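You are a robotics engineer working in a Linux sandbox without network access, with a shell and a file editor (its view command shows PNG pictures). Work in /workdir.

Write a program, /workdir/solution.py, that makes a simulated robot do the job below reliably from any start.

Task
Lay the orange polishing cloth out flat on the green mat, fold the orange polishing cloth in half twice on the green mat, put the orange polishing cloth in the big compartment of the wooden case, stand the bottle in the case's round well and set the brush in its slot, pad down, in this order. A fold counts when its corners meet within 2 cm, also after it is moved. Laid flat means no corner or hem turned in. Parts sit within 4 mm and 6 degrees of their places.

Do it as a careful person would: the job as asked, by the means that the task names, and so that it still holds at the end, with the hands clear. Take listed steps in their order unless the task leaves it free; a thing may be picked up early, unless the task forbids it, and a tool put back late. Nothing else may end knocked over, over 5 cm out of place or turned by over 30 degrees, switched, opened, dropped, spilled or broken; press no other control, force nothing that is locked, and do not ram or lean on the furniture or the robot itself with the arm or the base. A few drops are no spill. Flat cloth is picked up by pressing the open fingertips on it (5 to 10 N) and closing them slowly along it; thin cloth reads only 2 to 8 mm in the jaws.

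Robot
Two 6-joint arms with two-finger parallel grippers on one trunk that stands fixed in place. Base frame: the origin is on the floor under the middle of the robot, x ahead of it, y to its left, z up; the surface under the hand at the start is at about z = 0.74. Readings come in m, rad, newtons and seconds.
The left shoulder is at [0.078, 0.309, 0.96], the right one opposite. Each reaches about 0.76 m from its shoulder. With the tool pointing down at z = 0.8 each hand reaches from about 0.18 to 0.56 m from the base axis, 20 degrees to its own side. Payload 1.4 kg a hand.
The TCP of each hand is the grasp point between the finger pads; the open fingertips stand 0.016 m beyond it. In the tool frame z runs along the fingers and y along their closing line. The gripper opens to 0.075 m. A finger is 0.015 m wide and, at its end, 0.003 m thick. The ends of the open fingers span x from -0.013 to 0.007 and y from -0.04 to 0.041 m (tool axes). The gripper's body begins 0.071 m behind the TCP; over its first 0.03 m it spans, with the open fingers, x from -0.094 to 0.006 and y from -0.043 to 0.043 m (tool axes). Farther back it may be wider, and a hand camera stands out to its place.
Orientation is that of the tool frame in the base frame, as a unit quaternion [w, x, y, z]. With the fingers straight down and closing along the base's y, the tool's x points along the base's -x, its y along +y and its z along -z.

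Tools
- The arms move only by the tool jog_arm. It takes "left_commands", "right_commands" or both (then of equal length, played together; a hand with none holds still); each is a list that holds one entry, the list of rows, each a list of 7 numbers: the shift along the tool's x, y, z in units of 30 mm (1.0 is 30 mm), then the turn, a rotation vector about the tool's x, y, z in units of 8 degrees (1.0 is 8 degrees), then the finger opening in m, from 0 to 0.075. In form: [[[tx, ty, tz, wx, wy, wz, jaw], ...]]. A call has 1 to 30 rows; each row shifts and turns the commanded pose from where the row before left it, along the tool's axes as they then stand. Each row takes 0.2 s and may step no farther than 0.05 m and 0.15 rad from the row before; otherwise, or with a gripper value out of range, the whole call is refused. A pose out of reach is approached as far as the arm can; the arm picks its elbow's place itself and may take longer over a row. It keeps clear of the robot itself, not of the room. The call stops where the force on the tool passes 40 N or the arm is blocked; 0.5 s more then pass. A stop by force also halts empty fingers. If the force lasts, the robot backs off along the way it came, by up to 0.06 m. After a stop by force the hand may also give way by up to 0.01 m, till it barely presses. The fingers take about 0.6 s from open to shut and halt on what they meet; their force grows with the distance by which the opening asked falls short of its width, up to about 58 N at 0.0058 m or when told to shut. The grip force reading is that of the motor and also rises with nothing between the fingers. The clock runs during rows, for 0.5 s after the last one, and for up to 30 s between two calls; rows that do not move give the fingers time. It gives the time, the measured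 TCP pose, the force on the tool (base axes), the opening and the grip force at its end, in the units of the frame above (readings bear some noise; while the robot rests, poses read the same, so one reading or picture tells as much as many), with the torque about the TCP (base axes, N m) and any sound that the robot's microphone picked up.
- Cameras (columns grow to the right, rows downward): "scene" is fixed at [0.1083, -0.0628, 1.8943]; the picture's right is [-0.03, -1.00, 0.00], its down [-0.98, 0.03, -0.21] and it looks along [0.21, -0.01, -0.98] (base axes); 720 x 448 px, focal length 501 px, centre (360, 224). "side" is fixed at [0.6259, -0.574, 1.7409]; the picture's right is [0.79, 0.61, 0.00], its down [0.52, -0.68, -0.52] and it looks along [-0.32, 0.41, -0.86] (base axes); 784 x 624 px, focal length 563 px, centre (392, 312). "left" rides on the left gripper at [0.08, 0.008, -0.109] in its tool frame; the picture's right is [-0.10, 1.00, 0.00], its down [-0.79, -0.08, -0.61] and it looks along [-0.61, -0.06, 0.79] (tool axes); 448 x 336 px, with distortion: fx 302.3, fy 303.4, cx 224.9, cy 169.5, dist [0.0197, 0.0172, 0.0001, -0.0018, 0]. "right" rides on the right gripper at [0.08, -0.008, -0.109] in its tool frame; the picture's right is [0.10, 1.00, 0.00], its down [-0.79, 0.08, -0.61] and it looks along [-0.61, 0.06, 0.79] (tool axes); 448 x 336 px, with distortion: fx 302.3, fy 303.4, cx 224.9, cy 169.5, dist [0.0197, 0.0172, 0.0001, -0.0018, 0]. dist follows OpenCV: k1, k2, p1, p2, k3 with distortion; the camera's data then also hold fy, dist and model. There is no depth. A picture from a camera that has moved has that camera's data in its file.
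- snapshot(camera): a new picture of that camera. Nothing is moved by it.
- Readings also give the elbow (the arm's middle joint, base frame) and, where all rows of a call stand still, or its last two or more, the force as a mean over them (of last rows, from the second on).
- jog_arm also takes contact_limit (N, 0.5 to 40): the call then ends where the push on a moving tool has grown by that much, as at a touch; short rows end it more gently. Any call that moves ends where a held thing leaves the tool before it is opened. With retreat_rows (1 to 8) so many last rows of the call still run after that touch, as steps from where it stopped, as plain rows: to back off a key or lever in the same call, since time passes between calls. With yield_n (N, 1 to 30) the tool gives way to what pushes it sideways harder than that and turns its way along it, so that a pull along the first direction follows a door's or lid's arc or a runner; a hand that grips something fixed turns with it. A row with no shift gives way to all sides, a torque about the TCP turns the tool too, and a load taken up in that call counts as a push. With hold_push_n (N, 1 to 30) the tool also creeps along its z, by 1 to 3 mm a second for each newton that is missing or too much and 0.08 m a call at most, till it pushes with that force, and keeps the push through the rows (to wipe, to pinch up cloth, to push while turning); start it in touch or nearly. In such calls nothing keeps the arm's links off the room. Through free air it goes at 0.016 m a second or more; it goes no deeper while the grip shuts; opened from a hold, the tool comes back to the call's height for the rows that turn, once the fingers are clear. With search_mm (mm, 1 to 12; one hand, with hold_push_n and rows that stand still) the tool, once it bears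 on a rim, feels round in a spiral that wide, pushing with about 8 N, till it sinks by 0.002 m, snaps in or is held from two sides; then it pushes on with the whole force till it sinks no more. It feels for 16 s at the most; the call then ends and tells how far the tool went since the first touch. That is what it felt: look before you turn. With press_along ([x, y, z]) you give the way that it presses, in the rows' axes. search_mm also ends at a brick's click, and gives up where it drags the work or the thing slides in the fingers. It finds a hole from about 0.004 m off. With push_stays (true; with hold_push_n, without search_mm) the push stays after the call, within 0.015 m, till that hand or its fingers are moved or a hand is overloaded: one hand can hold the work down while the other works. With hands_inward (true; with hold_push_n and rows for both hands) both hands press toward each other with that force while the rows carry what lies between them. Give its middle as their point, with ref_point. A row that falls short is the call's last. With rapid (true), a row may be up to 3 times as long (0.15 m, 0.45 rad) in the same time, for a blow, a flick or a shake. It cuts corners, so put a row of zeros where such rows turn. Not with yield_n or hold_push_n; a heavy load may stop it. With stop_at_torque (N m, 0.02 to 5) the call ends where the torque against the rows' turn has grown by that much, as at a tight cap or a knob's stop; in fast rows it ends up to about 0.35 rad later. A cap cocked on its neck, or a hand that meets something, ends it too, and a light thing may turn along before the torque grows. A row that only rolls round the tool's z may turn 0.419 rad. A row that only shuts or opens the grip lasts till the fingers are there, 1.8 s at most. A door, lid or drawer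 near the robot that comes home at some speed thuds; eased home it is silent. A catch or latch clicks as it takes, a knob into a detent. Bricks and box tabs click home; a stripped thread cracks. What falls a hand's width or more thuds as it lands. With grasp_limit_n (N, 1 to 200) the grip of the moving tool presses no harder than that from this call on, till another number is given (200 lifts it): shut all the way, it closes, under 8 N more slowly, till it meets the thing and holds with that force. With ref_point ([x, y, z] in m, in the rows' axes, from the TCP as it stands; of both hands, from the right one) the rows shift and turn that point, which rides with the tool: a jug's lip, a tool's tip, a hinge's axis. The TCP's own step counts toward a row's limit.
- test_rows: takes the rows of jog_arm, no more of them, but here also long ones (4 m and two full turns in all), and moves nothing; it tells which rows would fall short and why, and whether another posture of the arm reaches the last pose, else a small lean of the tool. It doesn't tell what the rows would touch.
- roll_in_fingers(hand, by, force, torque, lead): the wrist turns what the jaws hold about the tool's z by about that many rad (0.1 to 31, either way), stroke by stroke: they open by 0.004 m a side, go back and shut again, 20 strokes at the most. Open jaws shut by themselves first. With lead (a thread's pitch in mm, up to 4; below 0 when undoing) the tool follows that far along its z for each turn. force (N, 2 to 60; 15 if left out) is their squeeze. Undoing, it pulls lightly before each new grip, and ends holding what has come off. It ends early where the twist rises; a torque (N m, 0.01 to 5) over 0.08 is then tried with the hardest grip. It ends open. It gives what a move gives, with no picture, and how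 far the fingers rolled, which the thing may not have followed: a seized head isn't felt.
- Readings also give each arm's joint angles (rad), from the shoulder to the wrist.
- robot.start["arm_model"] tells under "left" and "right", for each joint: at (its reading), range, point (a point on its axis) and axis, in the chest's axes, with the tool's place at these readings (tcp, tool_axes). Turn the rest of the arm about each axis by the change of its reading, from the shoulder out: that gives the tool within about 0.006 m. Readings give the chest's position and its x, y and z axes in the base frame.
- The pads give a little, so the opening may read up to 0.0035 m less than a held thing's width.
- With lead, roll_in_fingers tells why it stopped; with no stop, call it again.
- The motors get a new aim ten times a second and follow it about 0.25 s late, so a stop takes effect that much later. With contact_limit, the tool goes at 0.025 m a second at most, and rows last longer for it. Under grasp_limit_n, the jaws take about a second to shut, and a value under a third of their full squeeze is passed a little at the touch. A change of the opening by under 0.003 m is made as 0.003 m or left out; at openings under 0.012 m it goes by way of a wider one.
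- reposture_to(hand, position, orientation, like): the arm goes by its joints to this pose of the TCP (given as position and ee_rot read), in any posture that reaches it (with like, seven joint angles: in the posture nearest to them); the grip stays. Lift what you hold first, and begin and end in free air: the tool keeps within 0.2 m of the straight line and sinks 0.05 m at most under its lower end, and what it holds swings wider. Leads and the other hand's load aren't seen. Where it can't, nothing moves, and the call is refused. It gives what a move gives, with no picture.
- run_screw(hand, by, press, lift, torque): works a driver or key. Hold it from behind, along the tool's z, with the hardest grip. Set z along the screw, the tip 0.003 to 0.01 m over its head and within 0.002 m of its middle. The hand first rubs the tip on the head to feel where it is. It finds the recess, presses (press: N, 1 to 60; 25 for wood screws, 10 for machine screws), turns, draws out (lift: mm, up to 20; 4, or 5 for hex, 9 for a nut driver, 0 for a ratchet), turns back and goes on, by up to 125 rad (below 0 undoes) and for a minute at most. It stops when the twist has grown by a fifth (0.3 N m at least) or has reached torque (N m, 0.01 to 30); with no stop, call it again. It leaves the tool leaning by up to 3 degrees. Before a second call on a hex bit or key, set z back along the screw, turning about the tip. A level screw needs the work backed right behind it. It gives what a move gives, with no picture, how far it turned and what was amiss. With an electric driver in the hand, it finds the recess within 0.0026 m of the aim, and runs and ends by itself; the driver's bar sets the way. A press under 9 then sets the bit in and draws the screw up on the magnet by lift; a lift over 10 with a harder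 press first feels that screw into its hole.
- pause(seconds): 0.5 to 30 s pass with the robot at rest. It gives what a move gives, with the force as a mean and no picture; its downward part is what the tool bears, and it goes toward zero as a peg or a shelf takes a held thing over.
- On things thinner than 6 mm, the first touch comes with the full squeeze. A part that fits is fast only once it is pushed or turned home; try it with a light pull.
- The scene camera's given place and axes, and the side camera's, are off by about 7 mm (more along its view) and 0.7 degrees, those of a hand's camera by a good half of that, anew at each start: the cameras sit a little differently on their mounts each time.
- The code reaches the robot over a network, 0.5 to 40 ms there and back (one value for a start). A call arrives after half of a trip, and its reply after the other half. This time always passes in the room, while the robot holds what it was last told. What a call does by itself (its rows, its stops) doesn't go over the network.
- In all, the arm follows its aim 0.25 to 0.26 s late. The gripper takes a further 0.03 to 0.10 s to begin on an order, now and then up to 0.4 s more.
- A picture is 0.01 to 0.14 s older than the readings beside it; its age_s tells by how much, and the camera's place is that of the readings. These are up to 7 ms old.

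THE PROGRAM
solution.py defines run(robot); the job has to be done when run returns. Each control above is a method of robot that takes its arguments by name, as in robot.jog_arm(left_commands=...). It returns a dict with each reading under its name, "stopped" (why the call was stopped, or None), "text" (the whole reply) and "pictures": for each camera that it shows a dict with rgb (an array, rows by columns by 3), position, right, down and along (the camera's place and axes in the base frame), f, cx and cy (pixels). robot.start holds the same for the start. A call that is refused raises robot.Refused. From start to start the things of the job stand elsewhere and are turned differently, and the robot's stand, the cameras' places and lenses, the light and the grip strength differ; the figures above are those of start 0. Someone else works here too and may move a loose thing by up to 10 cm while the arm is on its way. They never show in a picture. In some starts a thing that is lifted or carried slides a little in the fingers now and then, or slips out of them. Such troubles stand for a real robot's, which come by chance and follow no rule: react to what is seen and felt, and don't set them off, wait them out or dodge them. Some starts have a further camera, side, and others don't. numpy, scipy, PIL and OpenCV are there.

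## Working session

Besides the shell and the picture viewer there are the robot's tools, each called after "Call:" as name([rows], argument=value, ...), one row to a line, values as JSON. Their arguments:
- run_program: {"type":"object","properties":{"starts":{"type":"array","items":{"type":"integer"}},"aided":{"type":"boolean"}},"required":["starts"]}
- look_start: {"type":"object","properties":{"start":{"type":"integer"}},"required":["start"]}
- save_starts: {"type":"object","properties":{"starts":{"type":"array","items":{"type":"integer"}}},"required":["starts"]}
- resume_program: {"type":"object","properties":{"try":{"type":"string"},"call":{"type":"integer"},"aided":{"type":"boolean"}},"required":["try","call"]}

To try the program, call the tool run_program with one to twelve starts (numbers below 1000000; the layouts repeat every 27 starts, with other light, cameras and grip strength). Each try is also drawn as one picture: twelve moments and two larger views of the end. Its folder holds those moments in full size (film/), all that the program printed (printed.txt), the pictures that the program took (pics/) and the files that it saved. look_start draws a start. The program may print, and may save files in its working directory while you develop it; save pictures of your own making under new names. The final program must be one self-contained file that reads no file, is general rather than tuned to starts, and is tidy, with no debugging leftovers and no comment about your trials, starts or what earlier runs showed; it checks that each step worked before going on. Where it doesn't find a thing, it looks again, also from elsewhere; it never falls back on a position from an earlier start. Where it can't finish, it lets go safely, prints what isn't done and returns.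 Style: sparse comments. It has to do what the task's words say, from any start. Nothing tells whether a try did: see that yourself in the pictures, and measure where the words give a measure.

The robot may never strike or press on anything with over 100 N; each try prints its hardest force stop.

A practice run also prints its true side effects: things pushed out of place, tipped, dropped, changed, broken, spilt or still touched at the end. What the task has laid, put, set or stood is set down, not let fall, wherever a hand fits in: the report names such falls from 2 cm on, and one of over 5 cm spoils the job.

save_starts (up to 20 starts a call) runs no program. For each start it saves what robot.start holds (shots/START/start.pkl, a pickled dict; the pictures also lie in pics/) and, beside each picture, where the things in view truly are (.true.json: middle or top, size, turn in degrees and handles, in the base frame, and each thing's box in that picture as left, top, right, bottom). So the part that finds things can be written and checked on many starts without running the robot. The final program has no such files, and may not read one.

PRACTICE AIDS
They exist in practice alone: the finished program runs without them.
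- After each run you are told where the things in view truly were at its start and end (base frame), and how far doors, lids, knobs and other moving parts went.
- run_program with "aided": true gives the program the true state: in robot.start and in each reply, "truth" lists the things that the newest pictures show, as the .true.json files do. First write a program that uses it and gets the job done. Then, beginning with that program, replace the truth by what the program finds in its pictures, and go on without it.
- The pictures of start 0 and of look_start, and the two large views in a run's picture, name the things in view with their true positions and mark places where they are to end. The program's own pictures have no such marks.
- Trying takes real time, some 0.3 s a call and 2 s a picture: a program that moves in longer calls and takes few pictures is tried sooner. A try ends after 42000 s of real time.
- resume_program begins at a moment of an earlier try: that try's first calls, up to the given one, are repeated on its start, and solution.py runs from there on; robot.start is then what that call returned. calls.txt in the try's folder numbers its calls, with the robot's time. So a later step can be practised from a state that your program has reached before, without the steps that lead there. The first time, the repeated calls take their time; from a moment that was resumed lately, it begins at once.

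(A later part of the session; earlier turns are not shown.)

View /workdir/view/t.png

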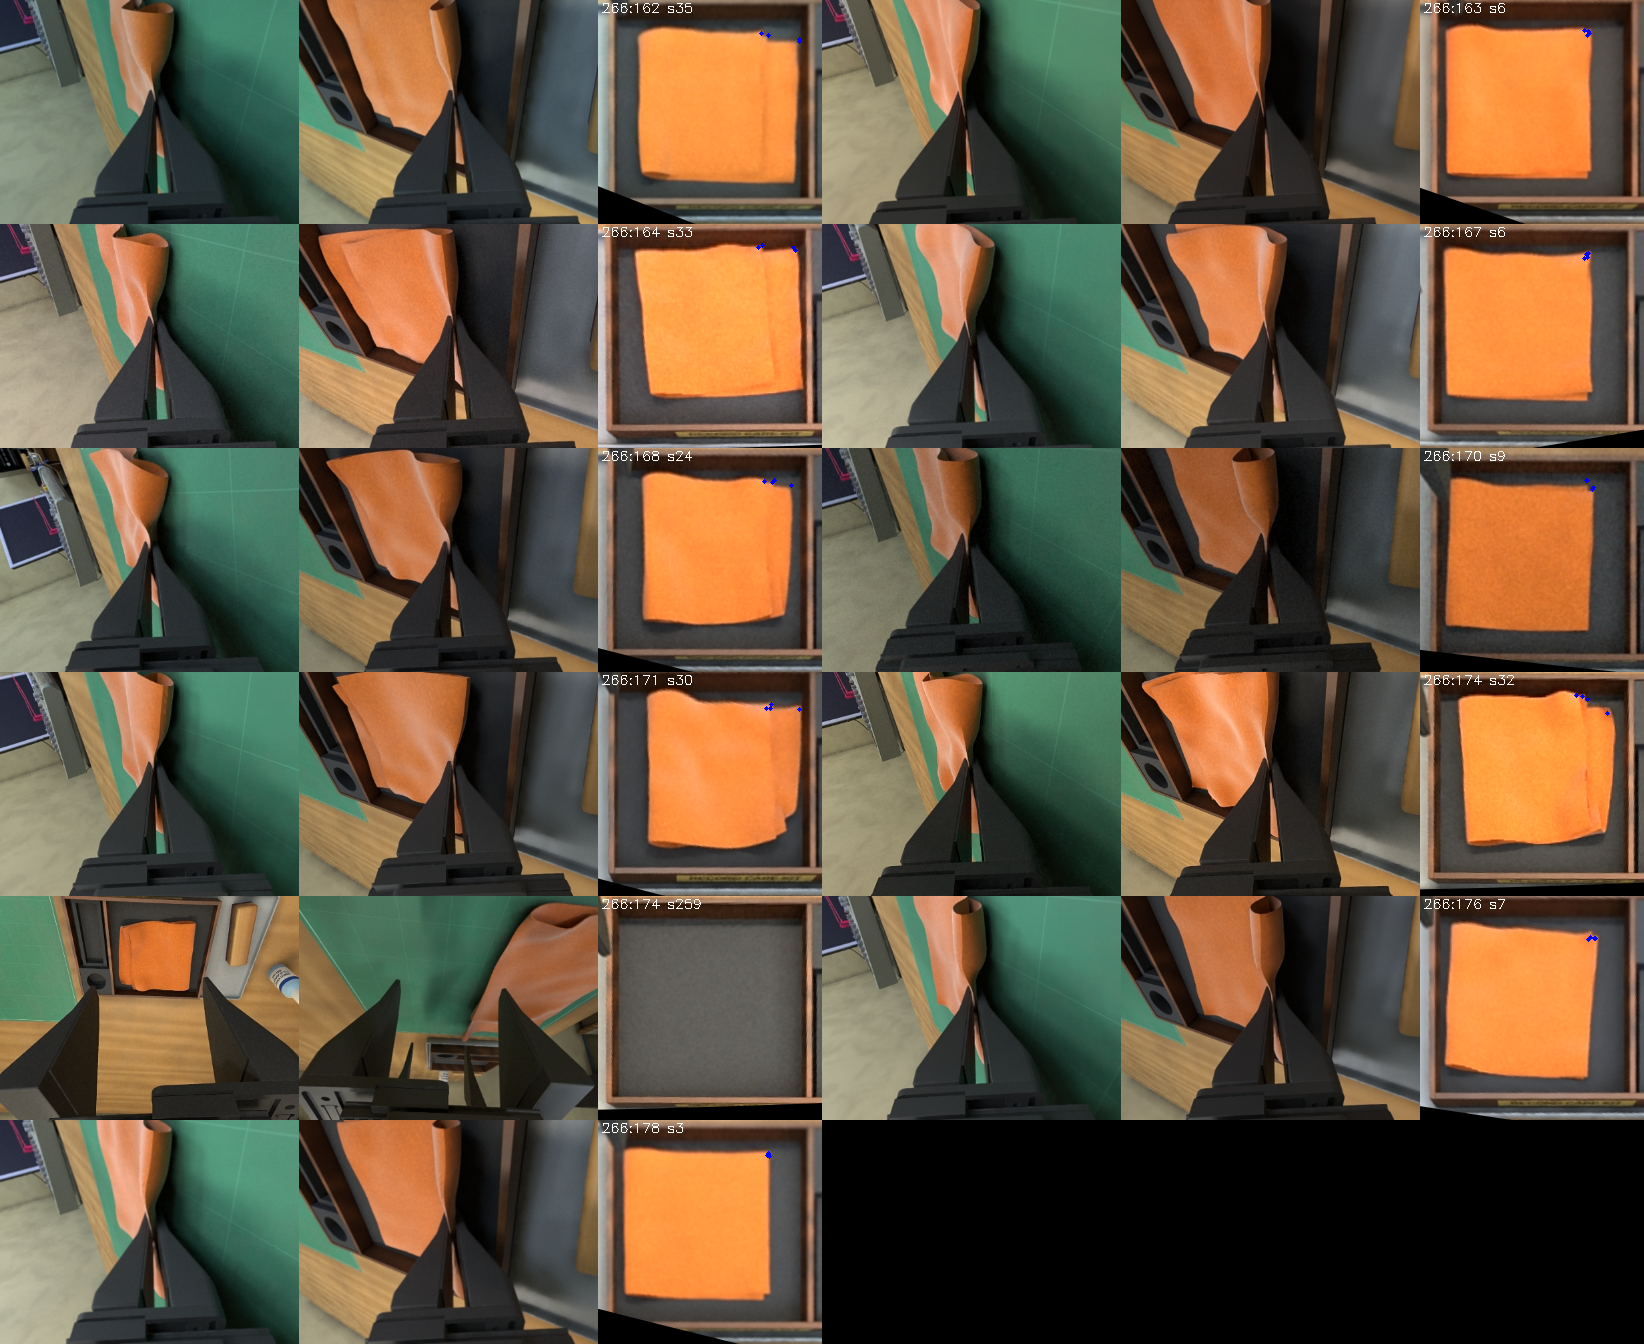

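```bash
cd /workdir; ls src; cat src/e_fold.py
```

```text
a_core.py
b_hands.py
c_see.py
d_spread.py
dev.py
e_fold.py
exp1.py
exp10.py
exp100.py
exp101.py
exp102.py
exp103.py
exp104.py
exp105.py
exp106.py
exp107.py
exp108.py
exp109.py
exp11.py
exp110.py
exp12.py
exp13.py
exp14.py
exp15.py
exp16.py
exp17.py
exp18.py
exp19.py
exp2.py
exp20.py
exp21.py
exp22.py
exp23.py
exp24.py
exp25.py
exp26.py
exp27.py
exp28.py
exp29.py
exp3.py
exp30.py
exp31.py
exp32.py
exp33.py
exp34.py
exp35.py
exp36.py
exp37.py
exp38.py
exp4.py
exp40.py
exp41.py
exp42.py
exp43.py
exp44.py
exp45.py
exp46.py
exp47.py
exp48.py
exp49.py
exp5.py
exp50.py
exp51.py
exp52.py
exp53.py
exp54.py
exp55.py
exp56.py
exp57.py
exp58.py
exp59.py
exp6.py
exp60.py
exp61.py
exp62.py
exp63.py
exp64.py
exp65.py
exp66.py
exp7.py
exp70.py
exp71.py
exp72.py
exp73.py
exp74.py
exp75.py
exp76.py
exp77.py
exp78.py
exp79.py
exp8.py
exp80.py
exp81.py
exp82.py
exp83.py
exp84.py
exp85.py
exp86.py
exp87.py
exp88.py
exp89.py
exp9.py
exp90.py
exp91.py
exp92.py
exp93.py
exp94.py
exp95.py
exp96.py
exp97.py
exp98.py
exp99.py
exp_cal.py
f_things.py
full.py
g_stow.py
h_run.py
k.py
kin0.py
old_fold.py
var.py
x_book.py
x_flip.py
x_single.py
x_smooth.py
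x_trial.py
x_util.py


# ---------------------------------------------------------------- folding and packing the cloth

FOUR_LAYERS, PLEATED, BUNCHED = 0.002, 0.00235, 0.006
MEETING = 0.0195
SHOVEL, BITE, MOUTH = 1.05, 0.026, 0.04
BRINK = (-0.04, 0.07), (-0.015, 0.04), (0.03, 0.028)
ALONG = np.arange(0.031, 0.061, 0.001)


def unmoved(view, shape):
    """Whether a hand's camera still finds the cloth where the survey did."""
    cloth, bare = (view.sample(mask, shape.grid.points(height)) > 0.5
                   for mask, height in zip(cloth_pixels(view), (0.01, 0.002)))
    depth = shape.depth()
    steep = np.linalg.norm(shape.grid.xy - view.pos[:2], axis=-1) < 1.6 * (view.pos[2] - TABLE)
    wrong = steep & bare & (depth > 0.012) | largest(steep & cloth) & (depth < -0.015) & (depth > -0.035)
    if wrong.sum() * shape.grid.step ** 2 > 1e-4: print('   unmoved', int(wrong.sum() * shape.grid.step ** 2 * 1e6)); _moved.append((view.__dict__, shape.mask, shape.grid.origin)); pickle.dump(_moved, open('moved.pkl', 'wb'))  # DEV
    return wrong.sum() * shape.grid.step ** 2 < 0.001


def halved(rig, places, lead):
    """Raises the ridge a little and tells whether the cloth then reaches equally far on both sides of each hand."""
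    rig.move({arm: tipped(xy, 0.03, R) for arm, (xy, R) in places.items()}, speed=0.08, rest=1)
    spans = []
    for arm in places:
        view, grip, yaw = rig.look(arm), tip(arm)[:2] + lead, facing(arm.pose[1])
        for side in (1, -1):
            points = np.array([[at(grip + t * way(yaw) + s * way(yaw + side * np.pi / 2), 0.002)
                                for s in np.arange(0.05, 0.135, 0.001)] for t in np.arange(0, 0.025, 0.003)])
            spans.append(0.05 + 0.001 * np.median(view.sample(cloth_pixels(view)[0], points).sum(1)))
        keep(rig, 'tent', [view]); c = (own(rig)[:, :2] - grip) @ rot([0, 0, yaw])[:2, :2]; c = c[c[:, 0] < 0.1]; c = c[np.argsort(-c[:, 1])]; print('  [%d] tent' % rig.robot.n, arm.side[0], mm(spans[-2:]), 'true', mm(c[:, 1]), mm(c[:, 0]), 'w', mm(arm.width * 10))  # DEV
    return np.ptp(spans) < 0.012


def take_middle(rig, shape):
    """Both hands pinch the cloth's middle line, each on its own side."""
    corners = shape.box()[0]
    hems = {side: (corners[1, side] + corners[-1, side]) / 2 for side in (1, -1)}
    centre, across = (hems[1] + hems[-1]) / 2, unit(hems[1] - hems[-1])
    centre = (rim(shape, centre, across) + rim(shape, centre, -across)) / 2
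    lead = 0.0025 * way(heading(across) - np.pi / 2)
    places = {arm: (centre - lead + arm.sign * 0.076 * across, tool(heading(-arm.sign * across), 0.47)) for arm in rig.arms}
    if min(arm.margin(tipped(xy, 0, R)) for arm, (xy, R) in places.items()) < 0.04:
        near = {arm: corners[-1, arm.sign] + 0.014 * np.array([1, -arm.sign]) for arm in rig.arms}
        stroke(rig, {arm: (xy, xy + [-0.022, 0.004]) for arm, xy in near.items()})
        raise Setback("the cloth was out of reach")
    above = {arm: tipped(centre + arm.sign * 0.116 * across, 0.06, R) for arm, (xy, R) in places.items()}
    must(rig.swing(above, jaw=GAP))
    must(all(unmoved(rig.look(arm), shape) for arm in places), "the cloth has been moved")
    if not (pinch(rig, places, ease=0.019) and halved(rig, places, lead)):
        iron(rig, places, GAP + 0.004, 2.4)
        raise Setback("the pinch missed the middle")
    say(rig, 'pinched')  # DEV


def fold_once(rig, shape):
    """Both hands lift the cloth by its middle line and draw it over the table's edge, one half on the other."""
    mat = rig.mat
    ordered(rig)  # DEV
    take_middle(rig, shape)
    span, (x, y) = between(rig) + 0.006, mat.local((tip(rig.left) + tip(rig.right)) / 2)
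    crease = np.clip(mat.local([0.48, 0])[0], -0.005, 0.05) - 0.015 - 0.012 * remote(rig)

    def pose(arm, xy, height):
        R = tool(mat.yaw - arm.sign * np.pi / 2, 0.47)
        return tipped(xy, height, R) if arm.margin(tipped(xy, height, R)) > 0.06 else nearest(rig, arm, xy, height, R)

    def go(path, y=lane(rig), span=span, **options):
        goals = {arm: [pose(arm, mat.point(x, y + arm.sign * span / 2), height) for x, height in path] for arm in rig.arms}
        must(rig.move(goals, **options) or not rig.left.holding)

    go([(x - 0.01, 0.06), (x - 0.06, 0.14)], y, speed=0.1)
    go([(rig.edge - 0.045, 0.14)], rest=2)
    go([*[(rig.edge + s, height) for s, height in BRINK], (rig.edge + 0.075, 0.004), (crease, 0.004)], speed=0.12, rest=1)
    rig.left.holding = rig.right.holding = 0.0
    go([(crease + 0.012, 0.008)], speed=0.06, jaw=0.02, rest=2)
    go([(crease + 0.045, 0.01), (crease + 0.055, 0.05)], speed=0.06, jaw=OPEN)
    rel(rig, 'free1', mat.yaw)  # DEV
    go([(crease, 0.08)], span=0.23)


def toe(arm, width):
    """The end of the lower finger, for a hand that leans to its own side."""
    return np.array([-0.003, arm.sign * (width / 2 + 0.003), TIP])


def hem_corner(shape, centre, yaw, side):
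    """Where the near hem of the once folded cloth meets its left (1) or right (-1) end."""
    ahead, outward = way(yaw), way(yaw + side * np.pi / 2)
    hem, end = rim(shape, centre + 0.085 * outward, -ahead), rim(shape, centre - 0.025 * ahead, outward)
    return end + (hem - end) @ ahead * ahead


def headroom(view, arm, corner, ahead):
    """How high the cloth's end stands off the mat, over a fingertip's width, at each of the places ALONG it.
    The lower finger rests on the mat."""
    heights = np.arange(-0.008, 0.025, 0.0005)
    level = (view.tool[0] + view.tool[1] @ toe(arm, MOUTH))[2]
    points = np.r_[corner, level] + ALONG[:, None, None] * np.r_[ahead, 0] + heights[:, None] * UP
    red = view.sample(chroma(view.rgb)[..., 0] - view.wood[0], points)
    met = (red > -0.15) & (np.minimum.accumulate(red, 1) < -0.25)
    return ndi.minimum_filter1d(heights[np.argmax(met, 1)], 10)


def take_end(rig, shape, corner, yaw):
    """The left hand pushes up a ruck beside the right corners; a finger of the right hand slides in under both layers."""
    helper, arm = rig.arms
    ahead, left = way(yaw), way(yaw + np.pi / 2)
    heel = corner + 0.012 * (ahead + left)
    options = [(way(yaw + skew), tool(yaw + skew - np.pi / 2, tilt))
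               for skew in np.arange(0.2, 0.75, 0.1) for tilt in np.arange(0.47, 0.7, 0.04)]
    margins = [min(0.07, helper.margin(tipped(heel + 0.05 * closing, 0, R))) for closing, R in options]
    closing, level = options[np.argmax(margins)]
    must(max(margins) > 0.03, "the cloth is out of reach")

    def rucking(height, width=OPEN, back=0.0):
        return tipped(heel + (OPEN - width / 2) * closing + back * left, height, level)

    def shovel(depth, height, crest=0.04, width=MOUTH):
        R = tool(yaw, 0, 1.2)
        return at(corner + depth * left + crest * ahead, height) - R @ toe(arm, width), R

    def squeezing(widths, force=17):
        return [(helper.pressing(rucking(0, width), force), width) for width in widths]

    def sliding(depths, crests):
        return [(arm.pressing(shovel(depth, 0, crest), 1.2, toe(arm, MOUTH)), MOUTH)
                for depth, crest in np.broadcast(depths, crests)]

    must(rig.swing({helper: rucking(0.06, back=0.04), arm: shovel(-0.035, 0.05)}, jaw=OPEN))
    must(unmoved(rig.look(helper), shape), "the cloth has been moved")
    arm.jaw = MOUTH
    must(rig.move({helper: [rucking(0.03, back=0.01), rucking(0.008)], arm: [shovel(-0.025, h) for h in (0.03, 0.008)]},
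                  speed=0.1))
    rig.send({helper: [squeezing([OPEN], force)[0] for force in (0, 6, 12, 17)], arm: sliding([-0.025], 0.04)})
    view = rig.look(arm)
    parallax = (corner - view.pos[:2]) @ left / (view.pos[2] - TABLE)
    keep(rig, 'r', [view], corner=corner, ahead=ahead, w=OPEN); print('  end option', np.argmax(margins), '%.2f' % max(margins), 'toe z', mm((view.tool[0] + view.tool[1] @ toe(arm, MOUTH))[2] - TABLE), 'base', mm(np.percentile(headroom(view, arm, corner, ahead), [20, 50, 80])), 'par %.1f' % parallax)  # DEV
    corner = corner + np.clip(parallax * (headroom(view, arm, corner, ahead).min() - 0.001), -0.008, 0.003) * left
    room = np.zeros(1)
    for ruck in OPEN - np.arange(0.009, 0.026, 0.004):
        rig.send({helper: squeezing(np.linspace(helper.jaw, ruck, 3)[1:])})
        view = rig.look(arm)
        before, room = room, headroom(view, arm, corner, ahead)
        keep(rig, 'r', [view], corner=corner, ahead=ahead, w=ruck); print('    ruck', mm(ruck), mm(helper.width), 'room', mm(room.max()), 'at', mm(ALONG[np.argmax(room)]))  # DEV
        if room.max() > 0.0057 or 0.0032 < room.max() <= before.max():
            break
    widths, steps = np.linspace(ruck, 0.069, 4), [(arm.nominal(shovel(-0.025, 0.01)), 0)]
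    if room.max() > 0.0027:
        crest = max(ALONG[np.argmax(ndi.gaussian_filter1d(room, 2) - 0.04 * ALONG)], 0.037)
        rig.send({arm: sliding(np.r_[-0.022, np.linspace(-0.018, 0.028, 7), 0.028], crest - 0.002)})
        keep(rig, 'r', [rig.look(arm)], corner=corner, ahead=ahead, w=-1); print('    in', mm(crest), mm(rot([0, 0, -yaw]) @ (arm.pose[0] + arm.pose[1] @ toe(arm, MOUTH) - at(corner))))  # DEV
        crests = crest - 0.5 * (widths - ruck)
        steps = [(arm.nominal(shovel(0.023, 0.003, crest)), MOUTH) for crest in crests]
        steps += [(arm.nominal(shovel(0.019, 0.004 + 0.2 * (MOUTH - width), crests[-1], width)), width)
                  for width in (0.03, 0.02, 0.01, 0, 0, 0)]
    rig.send({helper: squeezing(widths, 10), arm: steps})
    rig.move({helper: [rucking(0.01, 0.069), rucking(0.04, 0.069, 0.02), rucking(0.07, back=0.17)]}, speed=0.15)
    rig.park(helper)


def fold_twice(rig, shape):
    """The right hand lays the right end over on the left one. It soon points down, so that the corners stay together."""
    arm = rig.right
    centre, yaw, _ = shape.misfit(STRIP)
    ahead, left = way(yaw), way(yaw + np.pi / 2)
    corner = hem_corner(shape, centre, yaw, -1)
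    take_end(rig, shape, corner, yaw)
    first = tip(arm)[:2]

    def held(xy, height, least=-0.2, tilt=0.3):
        poses = [tipped(xy, height, tool(yaw, tilt, lean)) for lean in np.arange(least, 1.3, 0.04)]
        return next((pose for pose in poses if arm.margin(pose) > 0.08), poses[-1])

    def arc(steps):
        return rig.move({arm: [held(first + (last - first) * (1 - np.cos(t)) / 2, 0.08 * np.sin(t) + 0.014,
                                    np.interp(t, (0, 1.3, np.pi), (1.2, 0, -0.2)), np.interp(t, (1.3, 2.3), (0, 0.3)))
                               for t in np.array(steps) * np.pi / 12]}, speed=0.125, rest=1)

    def give_up():
        unclasp(rig, [arm], 0.014)
        rig.move({arm: [held(first - out * left, height, 1.2, 0) for out, height in ((0.037, 0.012), (0.047, 0.05))]},
                 speed=0.1)
        raise Setback("the right hand did not get under both layers")

    print('  clamp w', mm(arm.width * 10))  # DEV
    if not (clasps(arm) and arm.width < PLEATED):
        give_up()
    goal = hem_corner(survey(rig), centre, yaw, 1)
    bite = (first - corner + hem_corner(shape, centre, yaw, 1) - goal) @ left
    last = goal + (first - corner) @ ahead * ahead - (bite + 0.0045) * left
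    print('  bite', mm(bite))  # DEV
    must(arc(range(1, 6)))
    view = rig.look(arm)
    bared = np.array([[at(corner + x * ahead + y * left, 0.002) for x in (0.015, 0.025, 0.035)] for y in (0.02, 0.03, 0.04)])
    keep(rig, 'e', [view]); print('  [%d] up w' % rig.robot.n, mm(arm.width * 10), '%.2f' % view.sample(cloth_pixels(view)[0], bared).mean(), str(mm(own(rig)[[rig.order[3], rig.order[2]]] - tip(arm) - at([0, 0]))).replace(' ', ''))  # DEV
    if view.sample(cloth_pixels(view)[0], bared).mean() > 0.3:
        must(arc(range(4, -1, -1)))
        give_up()
    must(arc(range(6, 13)))
    unclasp(rig, [arm], 0.007)
    sweep = (0.003, 0.019, 0.016), (0.006, 0.021, 0.025), (0.009, 0.022, 0.034), (0.014, 0.022, 0.034), (0.019, 0.022, 0.034)
    rig.send({arm: [(arm.nominal(held(last + (on + width / 2) * left, height)), width)
                    for on, height, width in (*sweep, (0.021, 0.035, 0.034), (0.021, 0.05, 0.034))]})
    rel(rig, 'free2', yaw)  # DEV
    release(rig, rig.arms)
    shape = survey(rig)
    if shape.area > 0.001: print('   over', mm((hem_corner(shape, centre, yaw, 1) - goal) @ left), 'crease', mm((goal - rim(shape, shape.centre - 0.025 * ahead, -left)) @ left), 'length', mm((goal - corner) @ left))  # DEV
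    must(shape.area > 0.001 and (hem_corner(shape, centre, yaw, 1) - goal) @ left < MEETING, "the end lies too far over")


def turn(rig, shape):
    """The right hand's open fingertips bear on the folded cloth and give it a quarter turn near the middle of the mat."""
    def pose(share, height):
        *xy, yaw = first + share * (last - first)
        return tipped(xy, height, tool(yaw + offset, tilt))

    arm, first = rig.right, np.hstack(shape.misfit(SQUARE)[:2])
    last = np.r_[rig.mat.point(-0.045, -0.005), rig.mat.yaw + np.pi / 2]
    offset, tilt = arm.bearing(last) - np.pi / 4, np.interp(norm(first[:2] - arm.base), (0.53, 0.57), (0.45, 0.6))
    must(rig.swing({arm: pose(0, 0.07)}, jaw=OPEN) and unmoved(rig.look(arm), shape), "the cloth has been moved")
    must(rig.move({arm: [pose(0, height) for height in (0.03, 0.006)]}, speed=0.12))
    rig.send({arm: [(arm.pressing(pose(share, 0), 4), OPEN) for share in np.r_[0, 0, np.linspace(0, 1.07, 19), 1.07, 1]]})
    rig.move({arm: [pose(1, height) for height in (0.01, 0.04)]}, speed=0.12)


def rim(shape, centre, outward):
    """The middle of the outline's side that faces this way."""
    d = shape.ring - centre
    far = (d @ outward)[(np.abs(cross(d, outward)) < 0.03) & (d @ outward > 0.03)]
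    must(len(far), "the cloth has been moved")
    return centre + np.median(far) * outward


def scoop(rig, shape):
    """The right hand pins the folded cloth while a finger of the left one slides under its crease. Unlike a pinch,
    this takes all layers and does not shift them."""
    arm, pin = rig.arms
    centre, yaw, _ = shape.misfit(SQUARE)
    outward = way(yaw + np.pi / 2)
    crease = rim(shape, centre, outward)
    tools = [tool(yaw + skew, 0, -SHOVEL) for skew in np.arange(0, 0.45, 0.05)]
    R = next((R for R in tools if arm.margin((at(crease - BITE * outward) - R @ toe(arm, MOUTH), R)) > 0.08), None)
    must(R is not None, "the cloth is out of reach")

    def shovel(out, height, width=MOUTH, push=0):
        pose = at(crease + out * outward, height) - R @ toe(arm, width), R
        return (arm.pressing(pose, push, toe(arm, width)), width) if push else pose

    def pinning(height):
        return tipped(crease - 0.085 * outward, height, tool(yaw + np.pi / 2, 0.45))

    must(rig.swing({arm: shovel(0.04, 0.07), pin: pinning(0.07)}, jaw=OPEN))
    must(unmoved(rig.look(pin), shape), "the cloth has been moved")
    arm.jaw = MOUTH
    must(rig.move({arm: [shovel(0.015, h) for h in (0.03, 0.008)], pin: [pinning(h) for h in (0.03, 0.008)]}, speed=0.1))
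    rig.send({pin: [(pin.pressing(pinning(0.003), 4), OPEN)],
              arm: [shovel(out, 0, push=1.5) for out in np.r_[0.015, 0.015, np.linspace(0.015, -BITE, 6), -BITE]]})
    rig.send({arm: [(arm.nominal(shovel(-BITE, 0.002, width)), width) for width in (0.03, 0.02, 0.01, 0, 0, 0)]})
    rig.move({pin: [pinning(h) for h in (0.01, 0.05)]}, speed=0.12)
    rig.park(pin)
    rel(rig, 'wedged 0 w%d' % (arm.width * 1e4), yaw + np.pi / 2, arm)  # DEV
    if not (clasps(arm) and FOUR_LAYERS < arm.width < BUNCHED):
        unclasp(rig, [arm], 0.012)
        rig.move({arm: [shovel(0.01, h, 0.012) for h in (0.004, 0.04)]}, speed=0.1)
        raise Setback("the left hand did not get under all layers")
    return crease - BITE * outward


def tow(rig, arm, path):
    """Draws the cloth by the crease in the jaws through (x, y, height, lean); the hand turns as the cloth trails."""
    last, course, poses = np.r_[tip(arm), path[0][3]], facing(arm.aim[1]) + arm.sign * np.pi / 2, []
    for stop in path:
        for *xy, height, lean in np.linspace(last, stop, int(norm(stop[:3] - last[:3]) / 0.018) + 2)[1:]:
            course = heading(xy - last[:2] + 0.08 * way(course))
            poses.append(nearest(rig, arm, xy, height, tool(course - arm.sign * np.pi / 2, 0, -arm.sign * lean)))
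            last = np.r_[xy, height, lean]
    must(rig.move({arm: poses}, speed=0.1))


def pack(rig, shape):
    """The left hand tows the cloth over the case's rim into the bay; hanging free, its layers would fan out."""
    arm, case = rig.left, rig.case
    grip = scoop(rig, shape)
    path = (-0.185, 0.048, 0.9), (-0.05, 0.048, 0.7), (0.0, 0.034, 0.6), (0.046, 0.022, 0.5)
    tow(rig, arm, [np.r_[grip + [0, 0.03], 0.025, SHOVEL],
                   *(np.r_[case.point(BAY + [0, s]), height, lean] for s, height, lean in path)])
    yaw = heading(case.R[:, 1]) - np.pi / 2
    rel(rig, 'bay', yaw + np.pi / 2, arm)  # DEV
    unclasp(rig, [arm], 0.018)
    rig.move({arm: [nearest(rig, arm, case.point(BAY + [0, s]), height, tool(yaw, 0, -lean))
                    for s, height, lean in ((0.06, 0.028, 0.3), (0.07, 0.06, 0.3), (0.06, 0.1, 0.3))]}, speed=0.08)


def corners_meet(rig, arm, view, shape, key, floor, dimmest):
    """Whether the twice folded cloth lies smooth, with its four corners together on the side that `key` points to."""
    if shape.area > 0.001: print('   square', spreadof(rig), mm(shape.misfit(SQUARE)[2]))  # DEV
    if not shape.fits(SQUARE, 0.018) or has_flap(view, shape, floor + 0.004):
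        return False
    centre, yaw, _ = shape.misfit(SQUARE)
    axes = -rot([0, 0, yaw])[:2, :2] * key
    local = (shape.ring - centre) @ axes
    corner, gaps = centre + axes @ local[local.max(1) < -0.01].min(0), []
    for height, slant in ((0.07, 0.48), (0.09, 0.4), (0.08, 0.56)):
        view = inspect(rig, arm, at(corner + axes @ (0.01, 0.01), floor), height, slant)
        ends = [last_corner(view, at(corner, floor + 0.004), *pair, dimmest) for pair in (axes.T, axes.T[::-1])]
        gaps.append(norm(ends[0] - ends[1]))
        keep(rig, 'gap', [view], corner=corner, axes=axes, floor=floor, dimmest=dimmest)  # DEV
    print('   [%d] gaps' % rig.robot.n, mm(gaps), 'true', spreadof(rig))  # DEV
    return np.median(gaps) < MEETING


def is_square(rig, shape):
    rig.right.jaw = OPEN
    view = inspect(rig, rig.right, at(shape.centre), 0.21, 0.46)
    keep(rig, 'sq', [view])  # DEV
    shape = Shape([view], Grid(shape.centre, 0.2, 0.001), rig.obstacles, 0.004)
    return corners_meet(rig, rig.right, view, shape, (-1, 1), 0.0, ON_MAT)


def on_case(rig):
    """A picture of the case and the cloth in or on it; its wood is of the cloth's hue, but darker."""
    rig.left.jaw = OPEN
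    view = inspect(rig, rig.left, at(rig.case.point(BAY), FLOOR), 0.24)
    keep(rig, 'bay', [view], case=(rig.case.p, rig.case.R))  # DEV
    return view, Shape([view], Grid(rig.case.point((0, 0)), 0.24, 0.001), height=FLOOR + 0.004, dimmest=IN_CASE)


def in_bay(rig, shape):
    if shape.area > 0.001: print('   inbay', mm(np.abs([rig.case.local(xy) - BAY for xy in shape.ring]).max(0)))  # DEV
    return shape.fits(SQUARE, 0.02) and max(np.abs(rig.case.local(xy) - BAY).max() for xy in shape.ring) < 0.087


def is_packed(rig):
    view, shape = on_case(rig)
    return in_bay(rig, shape) and corners_meet(rig, rig.left, view, shape, (1, -1), FLOOR, IN_CASE)


def fetch(rig):
    """Takes hold of the cloth if it lies in the case or on top of it."""
    arm = rig.left
    for _ in range(3):
        rig.park()
        on_table = survey(rig).area
        shape = on_case(rig)[1]
        middle = np.abs((shape.grid.xy - rig.case.point(BAY)) @ rig.case.R[:2, :2]).max(-1) < 0.045
        if shape.area > 0.001 and shape.depth()[middle].max() > 0.02:
            spot = shape.deepest(middle), FLOOR
        elif shape.area > 0.001 and on_table < 0.003 and shape.depth().max() > 0.015:
            spot = shape.deepest(), RIM
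        else:
            return False
        if take_top(rig, [arm], *spot):
            return True
        release(rig, [arm])
    return False


def advance(rig, step, shape, size, within):
    """Tries the step as long as the cloth's outline is of this size; returns the outline that comes of it."""
    for _ in range(7):
        must(shape.fits(size, within), "the cloth lies askew")
        done = False
        try:
            step(rig, shape)
            done = True
        except Setback as setback:
            print('  setback', step.__name__, setback)  # DEV
            must(not any(arm.holding for arm in rig.arms), setback)
        release(rig, rig.arms)
        shape = survey(rig)
        say(rig, step.__name__ + ' %s' % (mm([shape.misfit(z)[2] for z in (FLAT, STRIP, SQUARE)]) if shape.area > 0.001 else None))  # DEV
        if done:
            return shape
    raise Setback("the hands did not get hold of the cloth")


def fold_and_pack(rig, shape):
    shape = advance(rig, fold_once, shape, FLAT, 0.012)
    shape = advance(rig, fold_twice, shape, STRIP, 0.016)
    must(shape.area > 0.001 and is_square(rig, shape), "the corners do not meet")
    for _ in range(2):
        shape = advance(rig, turn, shape, SQUARE, 0.03)
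    locate_case(rig)
    advance(rig, pack, shape, SQUARE, 0.03)
    must(is_packed(rig), "the cloth does not lie folded in the case")


def put_cloth_away(rig):
    layered = False
    while True:
        try:
            shape = spread(rig, layered)
            say(rig, 'flat')  # DEV
            return fold_and_pack(rig, shape)
        except Setback as setback:
            print("Spreading the cloth anew:", setback)
        layered = True
        if not any(arm.holding for arm in rig.arms):
            with suppress(Setback):
                fetch(rig)
```

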